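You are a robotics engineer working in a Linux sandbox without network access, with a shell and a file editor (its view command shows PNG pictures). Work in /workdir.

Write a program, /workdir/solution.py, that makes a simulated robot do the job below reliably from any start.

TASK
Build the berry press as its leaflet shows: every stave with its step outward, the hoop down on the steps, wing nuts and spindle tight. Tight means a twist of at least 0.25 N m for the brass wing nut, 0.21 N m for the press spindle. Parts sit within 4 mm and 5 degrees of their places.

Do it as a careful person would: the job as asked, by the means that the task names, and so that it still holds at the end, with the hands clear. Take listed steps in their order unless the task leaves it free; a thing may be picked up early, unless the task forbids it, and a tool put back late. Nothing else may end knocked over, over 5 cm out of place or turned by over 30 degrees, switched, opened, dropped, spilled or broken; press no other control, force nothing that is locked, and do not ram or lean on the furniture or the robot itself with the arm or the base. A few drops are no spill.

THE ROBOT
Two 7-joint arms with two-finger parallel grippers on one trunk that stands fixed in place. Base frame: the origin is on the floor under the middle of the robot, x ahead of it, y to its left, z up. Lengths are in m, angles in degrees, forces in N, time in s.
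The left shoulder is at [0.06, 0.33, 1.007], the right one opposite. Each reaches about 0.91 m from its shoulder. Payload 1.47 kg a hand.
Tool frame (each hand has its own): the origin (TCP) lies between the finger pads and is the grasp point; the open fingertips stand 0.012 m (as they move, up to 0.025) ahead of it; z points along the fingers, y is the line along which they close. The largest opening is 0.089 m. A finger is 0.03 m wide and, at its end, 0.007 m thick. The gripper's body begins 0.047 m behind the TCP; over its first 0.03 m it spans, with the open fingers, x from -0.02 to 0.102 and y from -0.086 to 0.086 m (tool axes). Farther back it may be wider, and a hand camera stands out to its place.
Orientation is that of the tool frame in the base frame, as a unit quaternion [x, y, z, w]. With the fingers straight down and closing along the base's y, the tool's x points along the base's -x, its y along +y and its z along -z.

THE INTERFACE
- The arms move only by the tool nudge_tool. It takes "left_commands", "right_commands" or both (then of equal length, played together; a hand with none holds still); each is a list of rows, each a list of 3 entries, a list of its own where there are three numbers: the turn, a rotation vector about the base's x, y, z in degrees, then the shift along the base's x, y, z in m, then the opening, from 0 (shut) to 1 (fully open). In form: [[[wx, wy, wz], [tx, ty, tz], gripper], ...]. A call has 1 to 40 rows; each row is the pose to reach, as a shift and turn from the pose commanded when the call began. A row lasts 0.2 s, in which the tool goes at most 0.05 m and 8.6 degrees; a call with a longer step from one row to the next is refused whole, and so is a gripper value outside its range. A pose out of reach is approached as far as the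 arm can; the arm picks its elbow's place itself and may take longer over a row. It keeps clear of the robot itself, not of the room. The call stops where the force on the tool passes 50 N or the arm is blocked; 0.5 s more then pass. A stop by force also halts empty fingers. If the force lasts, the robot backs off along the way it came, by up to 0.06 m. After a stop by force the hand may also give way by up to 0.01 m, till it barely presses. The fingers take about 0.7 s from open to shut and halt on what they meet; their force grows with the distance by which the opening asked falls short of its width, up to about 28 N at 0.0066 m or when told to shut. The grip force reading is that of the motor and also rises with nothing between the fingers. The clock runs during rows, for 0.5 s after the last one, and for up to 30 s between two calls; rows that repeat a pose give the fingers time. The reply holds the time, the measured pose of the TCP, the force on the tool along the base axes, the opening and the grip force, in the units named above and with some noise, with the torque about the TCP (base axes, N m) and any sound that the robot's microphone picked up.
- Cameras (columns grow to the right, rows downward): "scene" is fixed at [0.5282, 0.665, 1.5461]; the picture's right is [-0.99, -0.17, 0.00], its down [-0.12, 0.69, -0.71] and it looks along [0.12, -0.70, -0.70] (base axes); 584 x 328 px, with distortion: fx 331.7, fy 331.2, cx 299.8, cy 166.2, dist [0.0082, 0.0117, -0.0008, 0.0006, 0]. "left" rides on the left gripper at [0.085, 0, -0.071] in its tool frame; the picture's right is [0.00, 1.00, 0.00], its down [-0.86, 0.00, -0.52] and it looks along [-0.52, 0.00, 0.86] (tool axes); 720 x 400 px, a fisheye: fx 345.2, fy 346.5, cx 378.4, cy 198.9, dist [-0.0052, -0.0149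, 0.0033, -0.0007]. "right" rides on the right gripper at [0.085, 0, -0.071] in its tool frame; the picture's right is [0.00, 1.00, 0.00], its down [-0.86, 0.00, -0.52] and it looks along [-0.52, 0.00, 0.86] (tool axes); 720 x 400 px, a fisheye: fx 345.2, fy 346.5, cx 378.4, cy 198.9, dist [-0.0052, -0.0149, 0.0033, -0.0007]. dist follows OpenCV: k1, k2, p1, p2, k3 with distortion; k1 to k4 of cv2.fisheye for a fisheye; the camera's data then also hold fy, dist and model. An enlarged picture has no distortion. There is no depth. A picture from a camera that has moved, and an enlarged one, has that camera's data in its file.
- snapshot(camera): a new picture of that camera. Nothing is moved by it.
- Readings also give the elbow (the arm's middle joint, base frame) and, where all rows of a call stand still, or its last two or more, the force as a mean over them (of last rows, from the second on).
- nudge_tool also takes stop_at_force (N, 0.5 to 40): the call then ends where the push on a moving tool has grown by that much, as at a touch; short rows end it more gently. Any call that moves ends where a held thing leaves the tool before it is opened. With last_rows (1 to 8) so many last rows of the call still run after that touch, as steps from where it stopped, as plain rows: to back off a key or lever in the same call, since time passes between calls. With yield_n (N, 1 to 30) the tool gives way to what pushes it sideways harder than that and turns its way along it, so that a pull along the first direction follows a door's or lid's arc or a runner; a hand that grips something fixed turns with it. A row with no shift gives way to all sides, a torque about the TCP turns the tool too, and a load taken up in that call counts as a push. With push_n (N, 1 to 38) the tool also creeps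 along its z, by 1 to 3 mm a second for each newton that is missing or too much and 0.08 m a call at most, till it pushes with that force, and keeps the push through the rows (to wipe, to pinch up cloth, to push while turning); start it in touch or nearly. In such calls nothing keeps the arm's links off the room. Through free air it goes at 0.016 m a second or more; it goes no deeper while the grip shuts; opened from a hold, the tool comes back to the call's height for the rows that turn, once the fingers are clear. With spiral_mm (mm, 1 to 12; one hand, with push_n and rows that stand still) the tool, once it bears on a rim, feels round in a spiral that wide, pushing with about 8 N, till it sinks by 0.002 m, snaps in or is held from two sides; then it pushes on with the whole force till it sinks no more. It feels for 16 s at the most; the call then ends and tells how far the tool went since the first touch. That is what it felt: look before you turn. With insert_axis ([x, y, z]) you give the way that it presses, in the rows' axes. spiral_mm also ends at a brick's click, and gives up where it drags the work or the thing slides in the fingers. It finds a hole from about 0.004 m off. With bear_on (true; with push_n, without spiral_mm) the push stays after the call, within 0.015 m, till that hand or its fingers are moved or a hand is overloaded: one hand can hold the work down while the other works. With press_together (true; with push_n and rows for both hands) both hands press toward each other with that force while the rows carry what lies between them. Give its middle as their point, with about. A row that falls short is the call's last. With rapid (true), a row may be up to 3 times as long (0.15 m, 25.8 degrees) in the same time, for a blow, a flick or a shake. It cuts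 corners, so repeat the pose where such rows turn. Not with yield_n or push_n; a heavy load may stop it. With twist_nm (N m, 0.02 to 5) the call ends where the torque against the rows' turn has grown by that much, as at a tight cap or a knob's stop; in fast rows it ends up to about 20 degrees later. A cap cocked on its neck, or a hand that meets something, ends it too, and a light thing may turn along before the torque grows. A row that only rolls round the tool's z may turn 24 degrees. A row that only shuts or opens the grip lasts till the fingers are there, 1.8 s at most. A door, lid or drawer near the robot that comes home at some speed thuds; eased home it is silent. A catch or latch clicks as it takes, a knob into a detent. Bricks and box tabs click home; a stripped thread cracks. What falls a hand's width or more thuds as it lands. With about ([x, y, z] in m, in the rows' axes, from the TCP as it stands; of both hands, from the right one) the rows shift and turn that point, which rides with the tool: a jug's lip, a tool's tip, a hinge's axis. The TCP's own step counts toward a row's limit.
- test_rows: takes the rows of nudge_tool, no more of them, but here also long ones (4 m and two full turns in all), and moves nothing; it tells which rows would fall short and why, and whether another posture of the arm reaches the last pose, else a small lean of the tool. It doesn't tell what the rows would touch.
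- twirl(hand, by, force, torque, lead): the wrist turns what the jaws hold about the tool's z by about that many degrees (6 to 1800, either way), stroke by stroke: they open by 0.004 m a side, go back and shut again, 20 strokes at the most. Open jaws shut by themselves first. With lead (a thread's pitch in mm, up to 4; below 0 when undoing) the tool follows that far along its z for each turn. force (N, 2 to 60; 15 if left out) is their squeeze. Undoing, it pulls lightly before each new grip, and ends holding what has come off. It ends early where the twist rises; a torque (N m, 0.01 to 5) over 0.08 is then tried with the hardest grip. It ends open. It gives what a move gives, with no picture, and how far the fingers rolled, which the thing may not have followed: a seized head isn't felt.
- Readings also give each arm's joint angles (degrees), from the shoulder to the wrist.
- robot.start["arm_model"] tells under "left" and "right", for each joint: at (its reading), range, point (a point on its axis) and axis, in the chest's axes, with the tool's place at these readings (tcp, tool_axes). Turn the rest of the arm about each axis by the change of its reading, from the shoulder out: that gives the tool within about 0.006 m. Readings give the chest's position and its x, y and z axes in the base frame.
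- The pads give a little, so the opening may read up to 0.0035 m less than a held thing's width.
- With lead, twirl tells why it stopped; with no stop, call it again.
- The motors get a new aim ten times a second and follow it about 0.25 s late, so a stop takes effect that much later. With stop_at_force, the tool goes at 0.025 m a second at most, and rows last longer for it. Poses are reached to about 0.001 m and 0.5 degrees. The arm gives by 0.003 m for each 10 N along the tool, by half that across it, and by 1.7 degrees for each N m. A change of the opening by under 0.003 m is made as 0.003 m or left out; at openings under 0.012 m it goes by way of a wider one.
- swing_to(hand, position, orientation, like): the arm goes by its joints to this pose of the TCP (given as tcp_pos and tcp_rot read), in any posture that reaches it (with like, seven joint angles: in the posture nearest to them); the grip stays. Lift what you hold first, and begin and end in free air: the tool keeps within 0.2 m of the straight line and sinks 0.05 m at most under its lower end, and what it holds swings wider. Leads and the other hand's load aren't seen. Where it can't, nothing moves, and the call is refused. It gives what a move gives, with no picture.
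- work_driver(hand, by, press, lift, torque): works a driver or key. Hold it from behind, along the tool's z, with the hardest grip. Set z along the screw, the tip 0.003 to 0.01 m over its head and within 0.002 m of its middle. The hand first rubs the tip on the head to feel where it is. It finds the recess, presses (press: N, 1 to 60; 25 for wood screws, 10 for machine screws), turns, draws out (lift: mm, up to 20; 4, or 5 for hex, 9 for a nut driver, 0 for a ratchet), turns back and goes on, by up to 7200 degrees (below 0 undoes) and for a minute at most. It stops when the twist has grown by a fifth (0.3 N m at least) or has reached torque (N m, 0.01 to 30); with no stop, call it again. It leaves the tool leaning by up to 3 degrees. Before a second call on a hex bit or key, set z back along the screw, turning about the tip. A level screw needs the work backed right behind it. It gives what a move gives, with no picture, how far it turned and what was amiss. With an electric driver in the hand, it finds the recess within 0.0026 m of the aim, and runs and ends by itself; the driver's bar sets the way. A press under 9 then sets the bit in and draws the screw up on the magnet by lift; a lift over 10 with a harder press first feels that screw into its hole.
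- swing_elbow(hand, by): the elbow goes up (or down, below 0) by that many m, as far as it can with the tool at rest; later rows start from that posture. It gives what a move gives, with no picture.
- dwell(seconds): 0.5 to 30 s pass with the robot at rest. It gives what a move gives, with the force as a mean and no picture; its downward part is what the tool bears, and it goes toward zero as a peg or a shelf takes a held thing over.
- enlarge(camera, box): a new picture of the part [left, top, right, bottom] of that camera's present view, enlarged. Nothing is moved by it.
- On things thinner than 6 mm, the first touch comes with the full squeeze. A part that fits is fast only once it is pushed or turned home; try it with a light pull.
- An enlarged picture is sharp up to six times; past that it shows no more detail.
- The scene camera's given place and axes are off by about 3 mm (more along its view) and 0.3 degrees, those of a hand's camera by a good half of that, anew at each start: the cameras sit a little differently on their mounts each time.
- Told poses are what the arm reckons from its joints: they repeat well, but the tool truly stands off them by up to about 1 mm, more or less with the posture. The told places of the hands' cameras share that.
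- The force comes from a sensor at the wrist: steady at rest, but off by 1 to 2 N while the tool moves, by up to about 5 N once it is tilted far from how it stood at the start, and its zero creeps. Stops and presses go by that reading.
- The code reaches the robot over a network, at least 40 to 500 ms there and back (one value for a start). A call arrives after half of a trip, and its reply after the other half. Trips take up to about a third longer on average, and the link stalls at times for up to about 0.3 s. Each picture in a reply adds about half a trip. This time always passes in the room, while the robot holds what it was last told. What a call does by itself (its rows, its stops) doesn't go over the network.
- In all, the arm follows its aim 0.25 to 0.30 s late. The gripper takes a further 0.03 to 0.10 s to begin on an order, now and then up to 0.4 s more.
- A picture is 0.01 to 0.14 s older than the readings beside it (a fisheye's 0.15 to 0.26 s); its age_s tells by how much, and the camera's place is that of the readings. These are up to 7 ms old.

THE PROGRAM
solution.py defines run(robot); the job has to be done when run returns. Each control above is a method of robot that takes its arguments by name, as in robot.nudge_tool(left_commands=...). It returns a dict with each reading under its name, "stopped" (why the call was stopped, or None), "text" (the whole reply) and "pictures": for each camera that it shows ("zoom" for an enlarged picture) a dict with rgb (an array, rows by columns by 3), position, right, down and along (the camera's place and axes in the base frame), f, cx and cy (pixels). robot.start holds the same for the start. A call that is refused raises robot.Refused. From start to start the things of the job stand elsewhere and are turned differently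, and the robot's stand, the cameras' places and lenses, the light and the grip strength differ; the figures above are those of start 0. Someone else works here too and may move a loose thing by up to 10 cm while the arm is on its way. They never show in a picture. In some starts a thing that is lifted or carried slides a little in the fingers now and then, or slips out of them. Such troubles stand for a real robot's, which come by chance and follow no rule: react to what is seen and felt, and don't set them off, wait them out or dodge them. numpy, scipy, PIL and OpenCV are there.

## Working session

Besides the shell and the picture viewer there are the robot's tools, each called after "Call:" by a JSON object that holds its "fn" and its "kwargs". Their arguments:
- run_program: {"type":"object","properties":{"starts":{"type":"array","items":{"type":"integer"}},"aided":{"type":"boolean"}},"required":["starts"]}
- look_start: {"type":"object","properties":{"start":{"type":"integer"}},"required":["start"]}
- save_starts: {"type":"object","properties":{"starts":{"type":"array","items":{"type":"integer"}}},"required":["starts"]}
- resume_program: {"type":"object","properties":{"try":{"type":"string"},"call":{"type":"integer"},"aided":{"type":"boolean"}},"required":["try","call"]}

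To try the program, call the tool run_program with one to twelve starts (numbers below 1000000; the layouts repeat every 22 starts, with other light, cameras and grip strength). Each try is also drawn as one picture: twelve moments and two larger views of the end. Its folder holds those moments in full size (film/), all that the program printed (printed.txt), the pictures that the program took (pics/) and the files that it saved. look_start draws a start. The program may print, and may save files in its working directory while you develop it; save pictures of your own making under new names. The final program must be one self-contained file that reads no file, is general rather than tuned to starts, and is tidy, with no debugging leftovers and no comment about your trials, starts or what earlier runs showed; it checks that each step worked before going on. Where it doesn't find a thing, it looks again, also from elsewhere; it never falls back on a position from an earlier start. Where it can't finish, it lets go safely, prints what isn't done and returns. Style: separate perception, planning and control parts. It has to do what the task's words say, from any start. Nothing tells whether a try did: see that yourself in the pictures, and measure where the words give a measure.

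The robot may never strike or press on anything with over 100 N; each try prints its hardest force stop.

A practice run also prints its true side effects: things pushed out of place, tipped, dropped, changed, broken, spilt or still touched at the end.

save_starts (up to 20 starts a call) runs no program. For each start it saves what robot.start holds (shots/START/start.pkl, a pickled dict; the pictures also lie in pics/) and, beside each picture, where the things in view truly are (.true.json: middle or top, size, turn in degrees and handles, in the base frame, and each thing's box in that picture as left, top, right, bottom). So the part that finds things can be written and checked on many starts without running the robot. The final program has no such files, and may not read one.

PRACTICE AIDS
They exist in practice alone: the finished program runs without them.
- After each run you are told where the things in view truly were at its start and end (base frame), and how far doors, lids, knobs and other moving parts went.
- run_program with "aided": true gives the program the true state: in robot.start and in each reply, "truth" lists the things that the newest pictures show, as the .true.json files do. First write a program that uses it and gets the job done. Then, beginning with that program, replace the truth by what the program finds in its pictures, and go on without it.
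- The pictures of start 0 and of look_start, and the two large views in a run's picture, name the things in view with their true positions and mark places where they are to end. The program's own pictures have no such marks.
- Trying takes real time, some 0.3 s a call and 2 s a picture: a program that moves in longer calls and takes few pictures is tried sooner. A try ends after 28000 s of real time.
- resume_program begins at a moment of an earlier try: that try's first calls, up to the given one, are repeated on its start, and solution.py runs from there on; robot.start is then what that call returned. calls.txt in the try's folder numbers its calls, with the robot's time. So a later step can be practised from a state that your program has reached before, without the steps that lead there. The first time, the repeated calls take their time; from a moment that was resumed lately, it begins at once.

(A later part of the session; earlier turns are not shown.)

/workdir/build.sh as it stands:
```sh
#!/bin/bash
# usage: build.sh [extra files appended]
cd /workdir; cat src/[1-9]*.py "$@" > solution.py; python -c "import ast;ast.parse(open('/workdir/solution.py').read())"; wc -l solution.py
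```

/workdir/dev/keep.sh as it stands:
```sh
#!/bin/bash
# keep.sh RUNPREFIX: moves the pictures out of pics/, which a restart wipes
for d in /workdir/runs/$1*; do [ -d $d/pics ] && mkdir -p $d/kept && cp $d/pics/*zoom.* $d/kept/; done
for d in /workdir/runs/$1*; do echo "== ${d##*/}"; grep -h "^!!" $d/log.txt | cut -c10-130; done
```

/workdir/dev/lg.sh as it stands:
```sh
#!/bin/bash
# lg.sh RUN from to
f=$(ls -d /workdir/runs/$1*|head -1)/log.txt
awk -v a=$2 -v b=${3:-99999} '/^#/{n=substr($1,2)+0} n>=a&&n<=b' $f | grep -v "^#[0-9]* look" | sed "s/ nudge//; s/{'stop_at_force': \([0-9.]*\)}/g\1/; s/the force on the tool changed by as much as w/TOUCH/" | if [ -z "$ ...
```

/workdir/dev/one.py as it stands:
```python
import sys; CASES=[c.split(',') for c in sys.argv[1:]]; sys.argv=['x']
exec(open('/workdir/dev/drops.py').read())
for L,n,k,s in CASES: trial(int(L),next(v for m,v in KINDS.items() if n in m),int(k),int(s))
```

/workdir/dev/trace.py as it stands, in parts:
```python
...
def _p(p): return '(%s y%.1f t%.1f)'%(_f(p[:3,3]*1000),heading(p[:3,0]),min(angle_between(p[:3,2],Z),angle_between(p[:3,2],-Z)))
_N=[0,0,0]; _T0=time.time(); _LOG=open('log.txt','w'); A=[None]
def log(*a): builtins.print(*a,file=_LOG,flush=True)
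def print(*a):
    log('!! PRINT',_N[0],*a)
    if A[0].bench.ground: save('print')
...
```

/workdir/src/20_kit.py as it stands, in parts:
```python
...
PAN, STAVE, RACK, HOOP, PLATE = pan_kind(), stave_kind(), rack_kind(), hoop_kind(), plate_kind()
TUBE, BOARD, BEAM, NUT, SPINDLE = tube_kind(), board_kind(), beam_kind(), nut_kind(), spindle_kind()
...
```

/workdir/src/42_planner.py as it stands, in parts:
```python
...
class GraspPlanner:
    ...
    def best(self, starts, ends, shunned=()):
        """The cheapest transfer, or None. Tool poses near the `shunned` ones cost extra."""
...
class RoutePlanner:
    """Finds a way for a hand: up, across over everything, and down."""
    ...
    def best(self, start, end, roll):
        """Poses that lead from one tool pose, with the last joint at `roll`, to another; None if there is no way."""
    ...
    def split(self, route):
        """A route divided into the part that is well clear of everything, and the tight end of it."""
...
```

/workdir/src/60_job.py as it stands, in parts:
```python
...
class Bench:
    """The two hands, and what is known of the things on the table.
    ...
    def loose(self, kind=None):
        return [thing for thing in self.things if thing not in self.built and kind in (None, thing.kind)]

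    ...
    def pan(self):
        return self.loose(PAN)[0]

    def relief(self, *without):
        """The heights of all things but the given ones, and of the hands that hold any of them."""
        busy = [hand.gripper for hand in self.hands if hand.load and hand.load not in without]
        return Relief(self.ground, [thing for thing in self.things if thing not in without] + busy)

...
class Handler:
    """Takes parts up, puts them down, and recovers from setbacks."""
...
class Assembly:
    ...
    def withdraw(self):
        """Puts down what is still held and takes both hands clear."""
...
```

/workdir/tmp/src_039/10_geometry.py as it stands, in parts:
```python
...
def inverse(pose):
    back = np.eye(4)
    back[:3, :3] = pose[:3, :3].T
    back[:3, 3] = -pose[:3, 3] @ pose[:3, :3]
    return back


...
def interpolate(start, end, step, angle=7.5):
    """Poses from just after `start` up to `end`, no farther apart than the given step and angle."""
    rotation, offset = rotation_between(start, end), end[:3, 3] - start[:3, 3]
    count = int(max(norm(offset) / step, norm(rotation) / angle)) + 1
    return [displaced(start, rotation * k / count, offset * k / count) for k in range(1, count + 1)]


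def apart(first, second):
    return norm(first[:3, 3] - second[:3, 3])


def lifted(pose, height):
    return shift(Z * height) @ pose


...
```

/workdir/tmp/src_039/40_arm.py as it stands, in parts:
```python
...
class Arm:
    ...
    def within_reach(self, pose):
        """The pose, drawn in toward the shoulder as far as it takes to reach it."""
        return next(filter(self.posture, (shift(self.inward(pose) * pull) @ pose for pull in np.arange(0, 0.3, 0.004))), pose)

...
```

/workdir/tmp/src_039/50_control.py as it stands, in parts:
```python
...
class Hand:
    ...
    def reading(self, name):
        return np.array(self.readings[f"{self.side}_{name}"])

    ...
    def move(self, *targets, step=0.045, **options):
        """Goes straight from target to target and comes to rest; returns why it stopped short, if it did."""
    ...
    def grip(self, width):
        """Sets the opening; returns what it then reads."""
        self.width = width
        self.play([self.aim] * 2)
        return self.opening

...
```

```bash
cd /workdir && dev/lg.sh 042 0 | head -90
```

```text
== SAVE 327 survey real 2 cpu 1
FOUND [('pan', '(599.9 54.8 740.0 y-58.4 t0.0)', 0.0), ('hoop', '(600.2 55.1 839.3 y90.9 t0.8)', 0.0), ('plate', '(599.9 54.9 755.8 y-149.9 t0.2)', 0.0), ('beam', '(
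#328 t789 l 15  (678.2 209.3 827.9 y0.2 t0.2) F 0.4 0.0 0.1 w60.1 j7 5  
    refit beam (678.5 207.4 740.1 y178.1 t0.0) moved -0.4 -2.3 0.5 rot 0.0 -0.0 -1.8 score 0.24  
!! PRINT 329 Setback: the beam is not where it was.
#330 t793 l 15  (554.3 147.4 1052.0 y0.3 t37.7) F 0.0 0.7 0.3 w88.9 j7 47  
#332 t796 l 10  (662.6 277.5 1055.2 y0.3 t31.3) F 0.2 0.4 0.5 w88.9 j7 8  
    TRACK beam * (683.3 187.7 756.0 y-1.9 t89.9) moved 4.1 -35.9 2.4 like 0.64 
#334 t806 l 14  (689.7 243.9 868.2 y-1.7 t0.3) F 0.1 -0.4 -0.1 w60.1 j7 -2  
#336 t808 l 7  (687.9 173.7 839.2 y-1.7 t0.3) F 0.4 -0.4 -0.4 w60.1 j7 4  
    refit beam (683.4 187.4 756.0 y-1.8 t90.0) moved 0.1 -0.4 -0.0 rot -0.1 -0.0 0.1 score 0.94 0.93 0.67 
#338 t812 l 2  (687.9 173.7 839.3 y-1.7 t0.2) F 0.0 -0.4 -0.3 w34.8 j7 4  
#339 t815 l 14 g7 (687.9 172.6 778.6 y-1.7 t0.2) F 0.1 0.0 -0.5 w34.8 j7 3  
#340 t816 l 2  (688.1 173.0 778.9 y-1.7 t0.2) F 0.6 0.0 -0.4 w28.1 j7 3  
#341 t818 l 6  (688.2 172.7 819.3 y-1.7 t0.2) F -0.3 0.6 -2.2 w28.1 j7 4  
#342 t823 l 19  (665.6 227.7 800.6 y0.0 t49.6) F -0.3 -0.8 -0.5 w28.1 j7 -40  
    held beam (660.4 219.1 775.1 y-0.2 t40.3) moved -0.0 -0.2 0.0 rot 0.0 0.3 -0.2 score 0.97  
#344 t824 l 2  (665.5 227.7 800.9 y0.0 t49.6) F -0.4 -0.8 -0.5 w28.1 j7 -40  
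#345 t827 l 11 g4 (665.7 227.7 775.8 y0.5 t50.2) F -0.2 -0.2 1.0 w28.1 j7 -42  TOUCH
#346 t828 l 2  (664.6 228.0 775.6 y0.5 t50.2) F -0.7 -0.2 1.1 w34.8 j7 -42  
#347 t832 l 14 g10 (665.3 274.1 814.3 y0.6 t50.2) F -0.5 -0.3 0.7 w34.8 j7 -40  
#348 t837 l 20  (537.9 149.8 1051.0 y-0.2 t38.9) F 0.0 0.8 0.6 w88.4 j7 40  
#350 t840 l 10  (645.4 279.9 1054.8 y-0.4 t31.7) F 0.0 0.7 0.5 w88.4 j7 9  
    TRACK beam * (660.1 222.7 739.9 y0.7 t0.0) moved -0.6 12.9 -7.2 like 0.72 
#352 t846 l 18  (664.1 223.3 827.5 y0.4 t15.2) F 0.0 -0.2 -0.6 w60.3 j7 10  
    refit beam (660.8 222.5 740.0 y0.7 t0.1) moved 0.7 -0.2 0.1 rot 0.0 0.1 -0.0 score 0.95  
#354 t848 l 2  (664.0 222.9 827.8 y0.4 t15.1) F -0.2 -0.6 -0.4 w46.3 j7 10  
#355 t851 l 14 g7 (664.8 222.7 768.5 y0.4 t15.1) F 0.0 -0.3 -0.4 w46.3 j7 10  
#356 t853 l 2  (664.9 222.7 768.7 y0.4 t15.1) F 0.2 -0.2 -0.3 w32.0 j7 10  
#357 t855 l 6  (664.5 222.6 808.1 y0.4 t15.1) F 0.1 -0.5 -2.4 w32.0 j7 10  
#358 t859 l 18  (602.1 50.9 964.8 y-58.4 t14.9) F 0.0 -0.3 -2.5 w32.0 j7 -25  
    register pan (600.1 54.6 739.9 y-58.5 t0.0) moved 0.2 -0.1 -0.1 rot 0.0 0.0 -0.1 score 0.87  
    align pan moved 0.1 0.2 -0.3 rot 0.06 0.20 -0.25 score 0.75
    held beam (599.6 54.7 935.7 y121.9 t0.3) moved -0.4 0.3 -0.4 rot -0.2 -0.2 0.3 score 0.87 0.81 0.91 
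#361 t861 l 2  (602.2 50.9 965.2 y-59.0 t15.0) F -0.2 -0.3 -2.5 w32.0 j7 -25  
#362 t865 l 19 g5 (602.7 51.2 898.5 y-59.0 t15.0) F -0.1 -0.3 -0.8 w32.0 j7 -24  TOUCH
#363 t867 l 2  (602.7 51.3 898.5 y-59.0 t15.0) F 0.0 -0.2 -0.7 w45.5 j7 -24  
#364 t870 l 13 g10 (602.5 51.1 958.2 y-59.0 t15.0) F 0.1 -0.3 -0.9 w45.5 j7 -25  
    register pan (600.1 54.2 739.6 y-59.1 t0.0) moved -0.1 -0.3 -0.3 rot 0.0 0.0 -0.6 score 0.78  
    align pan moved -0.0 0.5 -0.2 rot 0.02 0.15 -0.13 score 0.79
    seated beam (600.1 54.5 869.4 y121.4 t0.2) moved -0.2 -0.6 -0.0 rot 0.2 0.1 0.1 score 0.89 0.86 0.91 
== SAVE 366 install beam real 91 cpu 14
!! PRINT 366 The berry press is built.
#367 t876 l 21  (500.2 420.1 1060.2 y13.2 t38.2) F -0.1 0.2 1.6 w45.5 j7 -34  
```

```bash
cd /workdir && for f in runs/0{2,3,4}*/log.txt; do grep -B2 -h "slipped out" $f | grep -v "^--" | awk -v r=$(basename $(dirname $f)) '/^#/{c=$0} /slipped/{match(c,/\([^)]*\)/); split(c,a," "); print r, $6,$7, "rows",a[5], substr(c,RSTART,RLENGTH)}'; done | tail -50; grep -h "^!! PRINT" runs/03[3-9]*/log.txt | sed 's/.*PRINT [0-9]* //; s/[0-9]//g' | sort | uniq -c | sort -rn
```

```text
021_start45 stave slipped rows 14 (569.6 241.5 994.2 y-0.2 t0.4)
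021_start55 wing nut rows 25 (685.4 -322.2 980.6 y-57.4 t6.2)
021_start64 stave slipped rows 18 (666.0 37.9 904.2 y49.7 t0.2)
022_start66 plate slipped rows 6 (738.8 -239.5 838.7 y2.4 t0.2)
022_start66 wing nut rows 6 (546.9 -351.4 818.2 y-39.8 t6.4)
022_start67 spindle slipped rows 6 (856.5 -441.5 812.3 y-11.9 t23.0)
022_start69 hoop slipped rows 6 (717.2 348.3 811.9 y64.0 t0.3)
022_start77 spindle slipped rows 14 (523.0 -395.7 827.2 y-74.5 t37.2)
027_start108 hoop slipped rows 6 (706.1 333.3 807.6 y-57.2 t0.3)
027_start89 spindle slipped rows 3 (588.8 -72.1 914.8 y-99.1 t86.2)
027_start90 tube slipped rows 6 (667.0 -309.1 877.8 y-5.1 t7.5)
027_start91 hoop slipped rows 6 (726.4 266.7 811.4 y-50.2 t0.1)
028_start112 wing nut rows 6 (715.6 -257.1 807.2 y-110.1 t7.5)
028_start115 stave slipped rows 29 (599.5 269.6 994.2 y180.0 t0.3)
030_start137 plate slipped rows 6 (773.2 -135.6 843.5 y24.1 t7.5)
030_start145 wing nut rows 6 (723.5 -353.6 804.7 y37.3 t0.2)
030_start146 hoop slipped rows 15 (781.0 166.2 926.7 y-54.1 t15.2)
030_start146 hoop slipped rows 15 (747.8 194.5 926.2 y-90.3 t7.6)
031_start170 wing nut rows 6 (803.5 -507.9 809.8 y-32.7 t14.8)
031_start171 wing nut rows 6 (728.8 -317.1 808.7 y18.0 t7.6)
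031_start173 plate slipped rows 6 (844.9 -226.9 846.3 y-6.8 t22.2)
031_start174 beam slipped rows 6 (594.2 73.3 809.7 y-78.9 t0.2)
032_start180 wing nut rows 26 (686.2 -114.5 980.2 y-7.8 t7.3)
032_start182 hoop slipped rows 6 (743.0 313.2 811.7 y-60.9 t0.3)
032_start183 hoop slipped rows 6 (714.5 405.5 808.4 y57.0 t0.3)
032_start184 beam slipped rows 21 (559.0 96.2 979.8 y-76.9 t0.7)
032_start184 tube slipped rows 20 (635.0 -98.2 1038.1 y19.1 t14.8)
032_start184 tube slipped rows 30 (696.1 -187.8 1023.6 y2.8 t16.0)
033_start187 plate slipped rows 18 (727.8 -158.6 964.8 y21.7 t1.6)
033_start187 wing nut rows 6 (735.0 -109.0 807.6 y77.1 t7.5)
033_start191 wing nut rows 3 (684.3 -150.8 926.2 y85.6 t87.8)
033_start191 wing nut rows 12 (685.9 -138.7 927.3 y19.6 t0.3)
033_start220 wing nut rows 12 (668.8 -153.3 917.4 y26.0 t89.7)
033_start242 wing nut rows 12 (659.2 -161.6 918.3 y75.1 t89.6)
036_start279 hoop slipped rows 6 (702.6 206.0 811.2 y-58.7 t0.4)
036_start286 wing nut rows 12 (552.7 67.4 924.7 y88.2 t37.9)
036_start286 wing nut rows 6 (542.8 71.6 965.8 y19.9 t0.2)
037_start323 hoop slipped rows 16 (691.7 202.5 926.3 y-66.4 t0.6)
     27 The berry press is built.
      8 Setback: the fingers did not get round the wing nut.
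      7 Setback: the wing nut slipped out of the fingers.
      3 Setback: the wing nut needs another grasp.
      3 Setback: the fingers did not get round the plate.
      2 Setback: wing nut  did not go in.
      2 Setback: the hoop slipped out of the fingers.
      2 Setback: the arm does not reach that far.
      1 Setback: the wing nut is not where it was.
      1 Setback: the tube needs another grasp.
      1 Setback: the tube is not where it was.
      1 Setback: the spindle needs another grasp.
      1 Setback: the plate slipped out of the fingers.
      1 Setback: the hand was held up on its way.
      1 Setback: the fingers did not get round the beam.
```

```bash
cd /workdir && cat > dev/mischief.py <<'E'
# dev only: lets parts fall on the way, to rehearse the recovery paths
_R=[None]; _DONE=set()
_take=Handler.take; _travel=Bench.travel
def take(self,part,transfer):
    hand=_take(self,part,transfer); seat=self.bench.seats[0]
    if _R[0] is None: _R[0]=np.random.default_rng(int(abs(part.middle).sum()*1e7))
    hand.fall=None
    if part.kind is seat.kind and seat.name not in _DONE:
        _DONE.add(seat.name)
        if part.kind is not STAVE or _R[0].random()<.3: hand.fall=_R[0].uniform(0,.2)
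    return hand
def travel(self,hand,end,again=False):
    if hand.load and getattr(hand,'fall',None) is not None:
        length,hand.fall=hand.fall,None
        route=RoutePlanner(self.relief(hand.load),hand.arm,hand.points).best(hand.pose,hand.arm.within_reach(lifted(end,.01)),hand.reading('joint angles')[6])
        if route:
            ps=[p for pr in zip([hand.aim,*route],route) for p in interpolate(*pr,.01)]
            d=np.cumsum([apart(a,b) for a,b in zip(ps,ps[1:])]); k=min(np.searchsorted(d,length),len(ps)//2)
            hand.move(*ps[:k+1][::-3][::-1]); load,hand.load=hand.load,None
            log('!! DROP',_N[0],load.kind.name,_p(load.pose))
            hand.grip(min(hand.opening+.012,.088)); hand.move(*ps[k:][::-3][::-1]); hand.load=load; hand.grip(0)
    return _travel(self,hand,end,again)
Handler.take=take; Bench.travel=travel
_persist2=Handler.persist
def persist2(self,step,*a):
    if step.__name__=='tighten' and a[0].name in _SKIP: return
    try: _persist2(self,step,*a)
    except Impasse as e:
        print('IMPASSE',e)
        if not a or a[0].kind in (BEAM,TUBE): raise
        _SKIP.add(a[0].name); b=self.bench; A[0].withdraw()
        if step.__name__=='install':
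            p=self.part if self.part and self.part.kind is a[0].kind and self.part not in b.built else b.loose(a[0].kind)[0]; b.built[p]=inverse(b.pan.pose)@p.pose
_SKIP=set(); Handler.persist=persist2
E
./build.sh dev/trace.py dev/mischief.py
```

```text
2479 solution.py
```

Call:
{"fn": "run_program", "kwargs": {"starts": [1,4,9,12,16,19], "aided": true}}

```text
start 1: the program ran to its end; ended at 2508 s after 907 calls; force stops 0; side effects: none; picture: runs/043_start1/film.png
truly, at the start (base frame, m): berry press pan middle [0.768, -0.016, 0.825], turned -91.0 degrees; oak stave middle [0.575, 0.337, 0.8], turned 0.0 degrees; oak stave middle [0.575, 0.289, 0.8], turned 0.0 degrees; oak stave middle [0.575, 0.241, 0.8], turned 0.0 degrees; oak stave middle [0.631, 0.337, 0.8], turned 0.0 degrees; oak stave middle [0.631, 0.289, 0.8], turned 0.0 degrees; oak stave middle [0.631, 0.241, 0.8], turned 0.0 degrees; oak stave middle [0.543, -0.179, 0.8], turned -179.0 degrees; oak stave middle [0.544, -0.227, 0.8], turned -179.0 degrees; oak stave middle [0.544, -0.275, 0.8], turned -179.0 degrees; oak stave middle [0.599, -0.178, 0.8], turned -179.0 degrees; oak stave middle [0.6, -0.226, 0.8], turned -179.0 degrees; oak stave middle [0.6, -0.274, 0.8], turned -179.0 degrees; steel hoop middle [0.777, 0.239, 0.748], turned -109.0 degrees; round pressing plate middle [0.725, -0.229, 0.766], turned 177.0 degrees; oak cross beam middle [0.591, 0.036, 0.754], turned -81.0 degrees
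truly, at the end (base frame, m): berry press pan middle [0.596, -0.05, 0.825], turned -56.0 degrees; oak stave middle [0.559, -0.098, 0.808], turned 139.0 degrees; oak stave middle [0.551, 0.0, 0.808], turned 49.0 degrees; oak stave middle [0.617, 0.023, 0.808], turned -11.0 degrees; oak stave middle [0.536, -0.032, 0.808], turned 79.0 degrees; oak stave middle [0.581, 0.02, 0.808], turned 19.0 degrees; oak stave middle [0.649, 0.007, 0.808], turned -40.0 degrees; oak stave middle [0.538, -0.068, 0.808], turned 109.0 degrees; oak stave middle [0.672, -0.058, 0.808], turned -100.0 degrees; oak stave middle [0.626, -0.111, 0.808], turned -161.0 degrees; oak stave middle [0.591, -0.113, 0.808], turned 169.0 degrees; oak stave middle [0.669, -0.022, 0.808], turned -70.0 degrees; oak stave middle [0.656, -0.09, 0.808], turned -131.0 degrees; steel hoop middle [0.603, -0.046, 0.847], turned -143.0 degrees; round pressing plate middle [0.604, -0.046, 0.782], turned 162.0 degrees; oak cross beam middle [0.605, -0.045, 0.884], turned -56.0 degrees

start 4: the program ran to its end; ended at 1562 s after 592 calls; force stops 0; side effects: press hoop was dropped, not set down; press beam was dropped, not set down; press plate was dropped, not set down; press sleeve was dropped, not set down; picture: runs/043_start4/film.png
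truly, at the start (base frame, m): berry press pan middle [0.709, 0.093, 0.825], turned -90.0 degrees; oak stave middle [0.588, 0.417, 0.8], turned -11.0 degrees; oak stave middle [0.579, 0.369, 0.8], turned -11.0 degrees; oak stave middle [0.57, 0.322, 0.8], turned -11.0 degrees; oak stave middle [0.643, 0.406, 0.8], turned -11.0 degrees; oak stave middle [0.634, 0.359, 0.8], turned -11.0 degrees; oak stave middle [0.625, 0.312, 0.8], turned -11.0 degrees; oak stave middle [0.586, -0.082, 0.8], turned 178.0 degrees; oak stave middle [0.585, -0.13, 0.8], turned 178.0 degrees; oak stave middle [0.583, -0.178, 0.8], turned 178.0 degrees; oak stave middle [0.642, -0.084, 0.8], turned 178.0 degrees; oak stave middle [0.641, -0.132, 0.8], turned 178.0 degrees; oak stave middle [0.639, -0.18, 0.8], turned 178.0 degrees; steel hoop middle [0.781, 0.331, 0.748], turned -105.0 degrees; round pressing plate middle [0.788, -0.137, 0.766], turned 91.0 degrees; oak cross beam middle [0.545, 0.117, 0.754], turned -95.0 degrees
truly, at the end (base frame, m): berry press pan middle [0.598, 0.06, 0.825], turned -62.0 degrees; oak stave middle [0.541, 0.085, 0.808], turned 73.0 degrees; oak stave middle [0.591, 0.132, 0.808], turned 13.0 degrees; oak stave middle [0.658, 0.111, 0.808], turned -47.0 degrees; oak stave middle [0.559, 0.115, 0.808], turned 43.0 degrees; oak stave middle [0.627, 0.13, 0.808], turned -17.0 degrees; oak stave middle [0.556, 0.017, 0.808], turned 133.0 degrees; oak stave middle [0.539, 0.049, 0.808], turned 103.0 degrees; oak stave middle [0.654, 0.013, 0.808], turned -137.0 degrees; oak stave middle [0.674, 0.079, 0.808], turned -77.0 degrees; oak stave middle [0.673, 0.044, 0.808], turned -107.0 degrees; oak stave middle [0.622, -0.003, 0.808], turned -167.0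 degrees; oak stave middle [0.586, -0.002, 0.808], turned 163.0 degrees; steel hoop middle [0.607, 0.063, 0.847], turned -73.0 degrees; round pressing plate middle [0.607, 0.064, 0.782], turned 55.0 degrees; oak cross beam middle [0.746, 0.408, 0.763], turned 0.0 degrees

start 9: the program ran to its end; ended at 2348 s after 698 calls; force stops 0; side effects: press stave on the floor; picture: runs/043_start9/film.png
truly, at the start (base frame, m): berry press pan middle [0.705, 0.022, 0.825], turned -89.0 degrees; oak stave middle [0.548, 0.296, 0.8], turned -2.0 degrees; oak stave middle [0.546, 0.248, 0.8], turned -2.0 degrees; oak stave middle [0.545, 0.2, 0.8], turned -2.0 degrees; oak stave middle [0.604, 0.294, 0.8], turned -2.0 degrees; oak stave middle [0.602, 0.246, 0.8], turned -2.0 degrees; oak stave middle [0.601, 0.198, 0.8], turned -2.0 degrees; oak stave middle [0.565, -0.188, 0.8], turned -172.0 degrees; oak stave middle [0.572, -0.236, 0.8], turned -172.0 degrees; oak stave middle [0.578, -0.283, 0.8], turned -172.0 degrees; oak stave middle [0.621, -0.18, 0.8], turned -172.0 degrees; oak stave middle [0.627, -0.228, 0.8], turned -172.0 degrees; oak stave middle [0.634, -0.275, 0.8], turned -172.0 degrees; steel hoop middle [0.727, 0.28, 0.748], turned 2.0 degrees; round pressing plate middle [0.772, -0.196, 0.766], turned -92.0 degrees; oak cross beam middle [0.542, 0.018, 0.754], turned -89.0 degrees
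truly, at the end (base frame, m): berry press pan middle [0.595, 0.002, 0.825], turned -59.0 degrees; oak stave middle [0.554, 0.056, 0.808], turned 45.0 degrees; oak stave middle [0.584, 0.074, 0.808], turned 15.0 degrees; oak stave middle [0.652, 0.057, 0.809], turned -44.0 degrees; oak stave middle [0.536, 0.024, 0.808], turned 76.0 degrees; oak stave middle [0.62, 0.074, 0.809], turned -14.0 degrees; oak stave middle [0.555, -0.042, 0.809], turned 136.0 degrees; oak stave middle [0.536, -0.012, 0.808], turned 105.0 degrees; oak stave middle [0.653, -0.042, 0.809], turned -134.0 degrees; oak stave middle [0.349, -0.342, 0.016], turned -116.0 degrees; oak stave middle [0.621, -0.058, 0.809], turned -164.0 degrees; oak stave middle [0.67, -0.01, 0.809], turned -104.0 degrees; oak stave middle [0.669, 0.025, 0.809], turned -74.0 degrees; steel hoop middle [0.603, 0.008, 0.847], turned -22.0 degrees; round pressing plate middle [0.603, 0.007, 0.782], turned -63.0 degrees; oak cross beam middle [0.701, 0.131, 0.754], turned -10.0 degrees

start 12: the program ran to its end; ended at 2524 s after 758 calls; force stops 0; side effects: none; picture: runs/043_start12/film.png
truly, at the start (base frame, m): berry press pan middle [0.754, 0.064, 0.825], turned -91.0 degrees; oak stave middle [0.556, 0.331, 0.8], turned 0.0 degrees; oak stave middle [0.556, 0.283, 0.8], turned 0.0 degrees; oak stave middle [0.557, 0.235, 0.8], turned 0.0 degrees; oak stave middle [0.612, 0.331, 0.8], turned 0.0 degrees; oak stave middle [0.612, 0.283, 0.8], turned 0.0 degrees; oak stave middle [0.613, 0.235, 0.8], turned 0.0 degrees; oak stave middle [0.548, -0.124, 0.8], turned -174.0 degrees; oak stave middle [0.553, -0.172, 0.8], turned -174.0 degrees; oak stave middle [0.558, -0.219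, 0.8], turned -174.0 degrees; oak stave middle [0.604, -0.118, 0.8], turned -174.0 degrees; oak stave middle [0.609, -0.166, 0.8], turned -174.0 degrees; oak stave middle [0.614, -0.214, 0.8], turned -174.0 degrees; steel hoop middle [0.782, 0.32, 0.748], turned -97.0 degrees; round pressing plate middle [0.787, -0.192, 0.766], turned -39.0 degrees; oak cross beam middle [0.566, 0.067, 0.754], turned -96.0 degrees
truly, at the end (base frame, m): berry press pan middle [0.598, 0.038, 0.825], turned -61.0 degrees; oak stave middle [0.558, 0.092, 0.809], turned 44.0 degrees; oak stave middle [0.626, 0.109, 0.808], turned -16.0 degrees; oak stave middle [0.656, 0.09, 0.809], turned -46.0 degrees; oak stave middle [0.59, 0.109, 0.808], turned 13.0 degrees; oak stave middle [0.699, 0.296, 0.8], turned 3.0 degrees; oak stave middle [0.557, -0.005, 0.809], turned 134.0 degrees; oak stave middle [0.54, 0.026, 0.809], turned 104.0 degrees; oak stave middle [0.54, 0.061, 0.809], turned 74.0 degrees; oak stave middle [0.622, -0.025, 0.808], turned -166.0 degrees; oak stave middle [0.673, 0.058, 0.808], turned -76.0 degrees; oak stave middle [0.672, 0.023, 0.808], turned -106.0 degrees; oak stave middle [0.654, -0.008, 0.808], turned -136.0 degrees; steel hoop middle [0.609, 0.044, 0.847], turned -164.0 degrees; round pressing plate middle [0.605, 0.042, 0.782], turned -16.0 degrees; oak cross beam middle [0.72, 0.169, 0.754], turned 0.0 degrees

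start 16: the program ran to its end; ended at 1405 s after 528 calls; force stops 0; side effects: press sleeve is still touched; picture: runs/043_start16/film.png
truly, at the start (base frame, m): berry press pan middle [0.752, -0.051, 0.825], turned 8.0 degrees; oak stave middle [0.562, 0.239, 0.8], turned -5.0 degrees; oak stave middle [0.558, 0.192, 0.8], turned -5.0 degrees; oak stave middle [0.553, 0.144, 0.8], turned -5.0 degrees; oak stave middle [0.618, 0.234, 0.8], turned -5.0 degrees; oak stave middle [0.614, 0.186, 0.8], turned -5.0 degrees; oak stave middle [0.609, 0.139, 0.8], turned -5.0 degrees; oak stave middle [0.558, -0.226, 0.8], turned -174.0 degrees; oak stave middle [0.563, -0.274, 0.8], turned -174.0 degrees; oak stave middle [0.569, -0.321, 0.8], turned -174.0 degrees; oak stave middle [0.613, -0.22, 0.8], turned -174.0 degrees; oak stave middle [0.619, -0.268, 0.8], turned -174.0 degrees; oak stave middle [0.624, -0.315, 0.8], turned -174.0 degrees; steel hoop middle [0.838, 0.233, 0.748], turned 173.0 degrees; round pressing plate middle [0.751, -0.266, 0.766], turned -84.0 degrees; oak cross beam middle [0.544, -0.047, 0.754], turned -91.0 degrees
truly, at the end (base frame, m): berry press pan middle [0.598, -0.093, 0.825], turned -28.0 degrees; oak stave middle [0.668, -0.065, 0.808], turned -73.0 degrees; oak stave middle [0.551, -0.038, 0.808], turned 47.0 degrees; oak stave middle [0.618, -0.018, 0.808], turned -13.0 degrees; oak stave middle [0.535, -0.07, 0.808], turned 78.0 degrees; oak stave middle [0.581, -0.019, 0.808], turned 17.0 degrees; oak stave middle [0.649, -0.034, 0.808], turned -43.0 degrees; oak stave middle [0.67, -0.1, 0.808], turned -103.0 degrees; oak stave middle [0.653, -0.132, 0.808], turned -133.0 degrees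; oak stave middle [0.587, -0.153, 0.808], turned 167.0 degrees; oak stave middle [0.536, -0.106, 0.808], turned 108.0 degrees; oak stave middle [0.555, -0.136, 0.808], turned 137.0 degrees; oak stave middle [0.623, -0.151, 0.808], turned -163.0 degrees; steel hoop middle [0.603, -0.085, 0.847], turned 144.0 degrees; round pressing plate middle [0.602, -0.085, 0.782], turned -74.0 degrees; oak cross beam middle [0.682, 0.074, 0.754], turned -4.0 degrees

start 19: the program ran to its end; ended at 1724 s after 550 calls; force stops 0; side effects: none; picture: runs/043_start19/film.png
truly, at the start (base frame, m): berry press pan middle [0.756, -0.013, 0.825], turned -89.0 degrees; oak stave middle [0.568, 0.296, 0.8], turned 1.0 degrees; oak stave middle [0.569, 0.248, 0.8], turned 1.0 degrees; oak stave middle [0.57, 0.2, 0.8], turned 1.0 degrees; oak stave middle [0.624, 0.297, 0.8], turned 1.0 degrees; oak stave middle [0.625, 0.249, 0.8], turned 1.0 degrees; oak stave middle [0.626, 0.201, 0.8], turned 1.0 degrees; oak stave middle [0.558, -0.188, 0.8], turned -178.0 degrees; oak stave middle [0.56, -0.236, 0.8], turned -178.0 degrees; oak stave middle [0.562, -0.284, 0.8], turned -178.0 degrees; oak stave middle [0.614, -0.186, 0.8], turned -178.0 degrees; oak stave middle [0.616, -0.234, 0.8], turned -178.0 degrees; oak stave middle [0.618, -0.282, 0.8], turned -178.0 degrees; steel hoop middle [0.752, 0.245, 0.748], turned -93.0 degrees; round pressing plate middle [0.848, -0.227, 0.766], turned -6.0 degrees; oak cross beam middle [0.553, 0.007, 0.754], turned -83.0 degrees
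truly, at the end (base frame, m): berry press pan middle [0.598, -0.056, 0.825], turned -53.0 degrees; oak stave middle [0.67, -0.025, 0.808], turned -68.0 degrees; oak stave middle [0.551, -0.008, 0.808], turned 52.0 degrees; oak stave middle [0.615, 0.018, 0.808], turned -8.0 degrees; oak stave middle [0.537, -0.041, 0.808], turned 82.0 degrees; oak stave middle [0.579, 0.014, 0.808], turned 22.0 degrees; oak stave middle [0.648, 0.004, 0.809], turned -38.0 degrees; oak stave middle [0.674, -0.06, 0.809], turned -98.0 degrees; oak stave middle [0.631, -0.114, 0.808], turned -158.0 degrees; oak stave middle [0.563, -0.105, 0.809], turned 142.0 degrees; oak stave middle [0.541, -0.076, 0.808], turned 112.0 degrees; oak stave middle [0.659, -0.092, 0.809], turned -128.0 degrees; oak stave middle [0.596, -0.119, 0.809], turned 172.0 degrees; steel hoop middle [0.606, -0.05, 0.847], turned -145.0 degrees; round pressing plate middle [0.606, -0.049, 0.782], turned 51.0 degrees; oak cross beam middle [0.641, 0.11, 0.754], turned -20.0 degrees
```

```bash
cd /workdir && dev/keep.sh 043 >/dev/null; for d in runs/043*; do echo "== $d"; grep -h "^!!" $d/log.txt | sed 's/^!! //; s/PRINT //; s/Setback: //; s/the //g; s/ out of fingers//; s/(\([0-9]*\)\S* \(-\?[0-9]*\)\S* \([0-9]*\).*/z\3/' | cut -c1-90 | tr '\n' '|'; echo; done
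```

```text
== runs/043_start1
DROP 96 stave z864|99 stave slipped.|DROP 160 stave z903|163 stave slipped.|DROP 191 stave z903|194 stave slipped.|201 stave is not where it was.|DROP 230 stave z845|233 stave slipped.|DROP 336 stave z804|339 stave slipped.|DROP 392 hoop z799|395 hoop slipped.|DROP 424 plate z956|427 plate slipped.|DROP 453 tube z821|456 tube slipped.|467 tube is not where it was.|DROP 500 tube z945|503 tube slipped.|DROP 530 beam z809|533 beam slipped.|558 wing nut is not where it was.|567 wing nut is not where it was.|DROP 606 wing nut z946|609 wing nut slipped.|DROP 739 wing nut z792|742 wing nut slipped.|814 spindle needs another grasp.|818 spindle needs another grasp.|DROP 829 spindle z823|832 spindle slipped.|905 The berry press is built.|
== runs/043_start12
27 beam slipped.|DROP 76 stave z813|79 stave slipped.|100 stave is not where it was.|106 stave is not where it was.|145 stave is not where it was.|168 fingers did not get round stave.|DROP 211 stave z901|214 stave slipped.|DROP 243 stave z908|246 stave slipped.|DROP 274 stave z816|277 stave slipped.|301 stave is not where it was.|DROP 338 stave z835|341 stave slipped.|350 stave is not where it was.|358 stave is not where it was.|383 stave needs another grasp.|387 stave needs another grasp.|413 stave needs another grasp.|424 fingers did not get round stave.|437 stave is not where it was.|449 fingers did not get round stave.|466 stave is not where it was.|474 stave needs another grasp.|479 stave is not where it was.|488 stave needs another grasp.|504 stave is not where it was.|512 stave is not where it was.|512 IMPASSE stave is not where it was|517 stave needs another grasp.|548 hoop is not where it was.|559 fingers did not get round hoop.|DROP 570 hoop z840|573 hoop slipped.|DROP 603 plate z927|606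 plate slipped.|DROP 634 tube z946|637 tube slipped.|670 fingers did not get round tube.|684 fingers did not get round tube.|691 tube is not where it was.|726 tube needs another grasp.|731 tube needs another grasp.|737 tube is not where it was.|746 tube needs another grasp.|750 tube needs another grasp.|752 tube needs another grasp.|757 tube is not where it was.|757 IMPASSE tube is not where it was|757 Stopped, because tube is not where it was. Not done: tube 1, tube 2, beam, wing nut 1,|
== runs/043_start16
DROP 80 stave z884|83 stave slipped.|DROP 162 stave z855|165 stave slipped.|264 stave 10 did not go in.|348 hoop needs another grasp.|DROP 355 hoop z816|358 hoop slipped.|DROP 390 plate z828|393 plate slipped.|DROP 419 tube z829|422 tube slipped.|438 fingers did not get round tube.|444 tube is not where it was.|463 tube 1 is not seen in its place.|487 tube 1 is not seen in its place.|501 fingers did not get round tube.|510 tube needs another grasp.|526 tube 1 did not go in.|526 IMPASSE there is no room to put tube down|526 Stopped, because there is no room to put tube down. Not done: tube 1, tube 2, beam, wi|
== runs/043_start19
DROP 112 stave z868|115 stave slipped.|DROP 234 stave z904|237 stave slipped.|DROP 297 hoop z819|300 hoop slipped.|DROP 329 plate z809|332 plate slipped.|DROP 359 tube z946|362 tube slipped.|372 tube needs another grasp.|383 fingers did not get round tube.|396 fingers did not get round tube.|DROP 424 tube z865|428 tube slipped.|453 there is no way to take tube.|457 there is no way to take tube.|461 there is no way to take tube.|465 there is no way to take tube.|469 there is no way to take tube.|483 fingers did not get round tube.|497 fingers did not get round tube.|511 fingers did not get round tube.|519 tube needs another grasp.|549 tube is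 not where it was.|549 IMPASSE tube is not where it was|549 Stopped, because tube is not where it was. Not done: tube 2, beam, wing nut 1, wing nu|
== runs/043_start4
DROP 64 stave z812|67 stave slipped.|174 fingers did not get round stave.|DROP 220 stave z940|223 stave slipped.|298 stave needs another grasp.|DROP 340 hoop z906|343 hoop slipped.|DROP 373 plate z917|376 plate slipped.|DROP 404 tube z867|407 tube slipped.|416 tube needs another grasp.|420 tube is not where it was.|427 tube is not where it was.|458 tube needs another grasp.|462 tube needs another grasp.|467 tube is not where it was.|DROP 479 tube z945|482 tube slipped.|511 tube is not where it was.|DROP 547 beam z946|550 beam slipped.|591 IMPASSE beam is not to be found|591 Stopped, because beam is not to be found. Not done: beam, wing nut 1, wing nut 2, spin|
== runs/043_start9
DROP 65 stave z812|68 stave slipped.|DROP 127 stave z813|130 stave slipped.|DROP 173 stave z929|176 stave slipped.|DROP 220 stave z882|223 stave slipped.|DROP 252 stave z900|255 stave slipped.|DROP 290 stave z903|293 stave slipped.|299 stave is not where it was.|305 stave is not where it was.|338 fingers did not get round stave.|377 stave needs another grasp.|381 stave needs another grasp.|398 stave is not where it was.|404 stave needs another grasp.|408 stave is not where it was.|416 stave needs another grasp.|433 stave is not where it was.|441 stave needs another grasp.|465 stave is not where it was.|465 IMPASSE stave is not where it was|DROP 514 hoop z899|517 hoop slipped.|DROP 553 plate z868|556 plate slipped.|DROP 584 tube z819|587 tube slipped.|602 fingers did not get round tube.|610 tube is not where it was.|619 tube is not where it was.|627 tube is not where it was.|635 tube is not where it was.|643 tube is not where it was.|651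 tube is not where it was.|659 tube needs another grasp.|664 tube is not where it was.|675 tube is not where it was.|682 tube is not where it was.|689 tube is not where it was.|697 tube is not where it was.|697 IMPASSE tube is not where it was|697 Stopped, because tube is not where it was. Not done: tube 1, tube 2, beam, wing nut 1,|
```

```bash
cd /workdir; cat dev/ov.py; W=150 dev/lg.sh 043_start9 588 636 | grep -v "^#.* l \|TRACK [^t]" | grep -v "w88\.\|w89" | head -34
```

```text
import cv2,numpy as np,sys,glob
# ov.py RUN scale n1 n2 ... : overlays of a run in a grid, 2 tiles wide (or COLS)
import os
R=glob.glob('/workdir/runs/'+sys.argv[1]+'*')[0]; s=float(sys.argv[2]); T=[]
for n in sys.argv[3:]:
    for f in sorted(glob.glob(R+'/o%s*.jpg'%n)):
        im=cv2.imread(f)
        for k in range(im.shape[1]//720):
            t=im[:,k*720:k*720+720].copy(); cv2.putText(t,f.split('/')[-1][1:-4],(8,30),0,1,(255,255,0),2); T.append(t)
c=int(os.environ.get('COLS',3))
while len(T)%c: T.append(T[0]*0)
cv2.imwrite('/workdir/tmp/m.png',cv2.resize(np.vstack([np.hstack(T[i:i+c]) for i in range(0,len(T),c)]),None,fx=s,fy=s,interpolation=cv2.INTER_AREA))
#588 t1682 r 20  (500.1 -420.2 1059.8 y-13.2 t38.2) F 1.4 -0.5 -0.8 w0.0 j7 -6  
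    register pan (602.1 6.9 739.5 y-59.4 t0.0) moved -0.6 -0.3 -0.6 rot 0.0 0.0 -0.1 score 0.84  TRUTH d -1.1 0.0 -0.0 dyaw -0.4 tilt 0
    seated tube (545.4 103.2 828.4 y-59.4 t0.2) moved 0.4 -0.2 61.0 rot 0.1 0.2 0.0 score 0.27 0.21 0.32 
    TRACK tube * (505.5 -7.1 716.8 y161.8 t6.8) moved -183.5 354.1 -33.4 like 0.70 
    refit tube (497.3 -22.5 740.0 y160.9 t0.0) moved -3.7 -11.4 23.6 rot -4.5 5.1 -1.1 score 0.65 0.62 0.43 
!! PRINT 602 Setback: the fingers did not get round the tube.
    register pan (603.5 7.3 740.1 y-59.3 t0.0) moved 1.6 0.4 0.7 rot 0.0 0.0 0.1 score 0.83  TRUTH d 0.4 0.4 0.6 dyaw -0.3 tilt 0
    seated tube (546.2 103.2 867.5 y-59.4 t0.2) moved -0.4 -0.6 99.5 rot 0.2 -0.2 -0.1 score 0.19 0.21 0.13 
    TRACK tube * (554.8 77.8 738.7 y0.1 t0.0) moved 53.8 88.9 22.2 like 0.48 
    refit tube (554.8 77.8 740.0 y0.1 t0.0) moved 0.0 0.0 1.3 rot 0.0 0.0 0.0 score 0.00  
!! PRINT 610 Setback: the tube is not where it was.
    register pan (602.2 6.7 739.5 y-59.4 t0.0) moved -1.5 -0.5 -0.2 rot 0.0 0.0 -0.1 score 0.83  TRUTH d -1.0 -0.1 0.0 dyaw -0.4 tilt 0
    seated tube (545.1 103.2 795.4 y-59.4 t0.5) moved -0.6 0.1 27.8 rot -0.1 -0.5 0.0 score 0.26 0.23 0.30 
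    TRACK tube * (532.0 65.2 824.1 y146.8 t2.5) moved -22.9 -14.8 -15.5 like 0.64 
#616 t1824 r 32  (480.4 14.4 893.7 y148.3 t31.2) F 0.7 -0.7 -0.6 w59.6 j7 -77  
#618 t1827 r 8  (518.8 73.7 940.7 y148.3 t31.1) F 0.8 -0.8 -0.5 w59.6 j7 -85  
    refit tube (539.1 61.1 841.0 y146.8 t0.0) moved 7.3 -1.8 16.8 rot 2.5 -0.2 0.0 score 0.37 0.42 0.32 
!! PRINT 619 Setback: the tube is not where it was.
#620 t1837 r 31  (500.2 -419.9 1060.2 y-13.1 t38.4) F 0.8 -0.6 -0.8 w59.6 j7 -12  
    register pan (602.5 6.5 739.5 y-59.5 t0.0) moved 0.3 -0.2 -0.0 rot 0.0 0.0 -0.0 score 0.84  TRUTH d -0.7 -0.3 0.0 dyaw -0.5 tilt 0
    seated tube (545.6 103.2 843.8 y-59.6 t0.2) moved -0.0 0.4 76.3 rot -0.2 -0.0 -0.2 score 0.27 0.26 0.30 
    TRACK tube * (531.2 56.2 841.0 y146.7 t0.0) moved -0.6 -6.8 16.8 like 0.61 
#626 t1882 r 20  (516.5 65.6 927.6 y-33.3 t30.0) F 1.0 -0.7 -0.7 w59.6 j7 104  
    refit tube (531.7 56.2 841.0 y146.7 t0.0) moved 0.4 -0.0 0.0 rot 0.0 0.0 -0.0 score 0.25  
!! PRINT 627 Setback: the tube is not where it was.
#628 t1887 r 20  (499.7 -420.2 1060.1 y-13.0 t38.0) F 0.8 -0.5 -0.7 w59.6 j7 -15  
    register pan (602.2 6.9 739.6 y-59.4 t0.0) moved -0.3 0.4 0.1 rot 0.0 0.0 0.0 score 0.84  TRUTH d -1.0 0.1 0.1 dyaw -0.4 tilt 0
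    seated tube (545.7 102.8 831.5 y-59.3 t0.6) moved 0.8 -0.9 63.9 rot 0.4 0.4 0.1 score 0.27 0.26 0.29 
    TRACK tube * (530.7 56.2 841.0 y146.4 t0.1) moved -0.5 0.0 -0.0 like 0.58 
#634 t1934 r 30  (515.5 66.1 926.4 y146.3 t30.0) F 0.9 -1.1 -0.6 w59.6 j7 -81  
    refit tube (531.5 56.7 841.0 y146.5 t0.1) moved 0.8 0.4 0.1 rot 0.0 -0.0 0.0 score 0.41  
!! PRINT 635 Setback: the tube is not where it was.
#636 t1942 r 30  (500.0 -420.1 1060.3 y-13.3 t38.0) F 0.8 -0.7 -0.7 w59.6 j7 -15  
```

```bash
cd /workdir && for r in 1 4 9 12 16 19; do echo "== $r"; grep -h "^#\|TRACK tube \*\|refit tube\|DROP.*tube" runs/043_start$r/log.txt | awk '/^#/{n=substr($1,2);next} /DROP/{on=1;c=0} on&&c<7{c++; print n,$0}' | sed 's/ moved.*\(like\|score\)//; s/\.[0-9]\([ )]\)/\1/g; s/tube//; s/TRUTH.*//; s/  */ /g' | tr '\n' '|'; echo; done; cat > tmp/mm.py <<'E'
import cv2,numpy as np,sys,glob,os
T=[]
for a in sys.argv[2:]:
    r,n,*ks=a.split(':'); f=sorted(glob.glob(f'/workdir/runs/{r if "_" in r else "043_start"+r}/o{n}*.jpg'))[-1]; im=cv2.imread(f)
    for k in map(int,ks or range(im.shape[1]//720)):
        t=im[:,k*720:k*720+720].copy(); cv2.putText(t,a,(8,30),0,1,(255,255,0),2); T.append(t)
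c=int(os.environ.get('COLS',3))
while len(T)%c: T.append(T[0]*0)
s=float(sys.argv[1]); cv2.imwrite('/workdir/tmp/m.png',cv2.resize(np.vstack([np.hstack(T[i:i+c]) for i in range(0,len(T),c)]),None,fx=s,fy=s,interpolation=cv2.INTER_AREA))
E
```

```text
== 1
453 !! DROP 453 (678 -362 821 y-3 t0)|461 TRACK * (568 -113 772 y111 t89) 0.59 |467 refit (568 -113 772 y111 t89) 0.00 0.00 0.00 |478 TRACK * (678 -363 749 y-0 t0) 0.87 |480 refit (676 -362 749 y0 t0) 1.00 |495 refit (734 -363 752 y21 t0) 0.97 |500 !! DROP 500 (730 -346 945 y-11 t0)|507 TRACK * (731 -346 749 y4 t0) 0.91 |509 refit (729 -344 749 y4 t0) 0.95 |
== 4
404 !! DROP 404 (668 -254 867 y13 t0)|412 TRACK * (541 7 908 y131 t45) 0.62 |416 refit (538 4 906 y133 t42) 0.50 0.47 0.53 |420 refit (536 5 906 y133 t43) 0.40 0.28 0.47 |424 TRACK * (673 -262 739 y0 t0) 0.80 |427 refit (673 -260 740 y0 t0) 0.23 |431 TRACK * (625 -62 907 y95 t36) 0.52 |479 !! DROP 479 (666 -244 945 y178 t0)|493 TRACK * (709 -226 743 y-175 t89) 0.53 |497 refit (704 -224 748 y-174 t90) 0.94 0.91 0.95 |506 TRACK * (509 -40 830 y-142 t32) 0.67 |511 refit (514 -50 832 y-147 t37) 0.49 0.31 0.72 |516 TRACK * (720 -205 748 y-165 t90) 0.67 |520 refit (727 -206 748 y-165 t90) 1.00 0.87 0.81 |
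== 9
584 !! DROP 584 (684 -365 819 y-88 t0)|592 TRACK * (505 -7 716 y161 t6) 0.70 |596 refit (497 -22 740 y160 t0) 0.65 0.62 0.43 |607 TRACK * (554 77 738 y0 t0) 0.48 |610 refit (554 77 740 y0 t0) 0.00 |614 TRACK * (532 65 824 y146 t2) 0.64 |619 refit (539 61 841 y146 t0) 0.37 0.42 0.32 |
== 12
634 !! DROP 634 (676 -308 946 y178 t0)|642 TRACK * (669 71 750 y0 t0) 0.67 |644 refit (668 69 750 y0 t0) 0.66 |660 TRACK * (518 60 838 y-2 t24) 0.59 |664 refit (520 60 838 y-1 t27) 0.58 0.50 0.81 |674 TRACK * (524 83 820 y40 t27) 0.54 |678 refit (523 83 833 y40 t26) 0.52 0.39 0.72 |
== 16
419 !! DROP 419 (662 -403 829 y-26 t0)|427 TRACK * (539 -130 921 y-115 t22) 0.69 |432 refit (537 -128 921 y-115 t21) 0.53 0.49 0.57 |442 TRACK * (665 -409 740 y1 t0) 0.92 |444 refit (665 -410 740 y1 t0) 0.28 |448 TRACK * (661 -403 753 y3 t0) 0.71 |450 refit (663 -403 753 y3 t0) 0.92 |
== 19
359 !! DROP 359 (668 -319 946 y-172 t0)|367 TRACK * (533 -101 909 y-11 t33) 0.61 |372 refit (538 -94 908 y-13 t29) 0.58 0.50 0.67 |377 refit (538 -91 909 y-14 t26) 0.55 0.59 0.51 |388 TRACK * (725 -343 750 y-1 t0) 0.48 |390 refit (729 -341 751 y-1 t2) 0.72 |400 TRACK * (672 -293 749 y177 t88) 0.65 |424 !! DROP 424 (668 -294 865 y0 t89)|432 TRACK * (663 -300 748 y179 t90) 0.59 |444 refit (664 -299 748 y179 t90) 1.00 1.00 1.00 |453 TRACK * (652 -170 748 y0 t90) 0.62 |457 TRACK * (652 -171 748 y0 t90) 0.63 |461 TRACK * (652 -171 748 y0 t90) 0.62 |465 TRACK * (652 -171 748 y0 t90) 0.63 |
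```

```bash
cd /workdir && COLS=4 python tmp/mm.py .5 1:461 4:412 9:592 12:642 16:427 19:367
```

```text
(no output)
```

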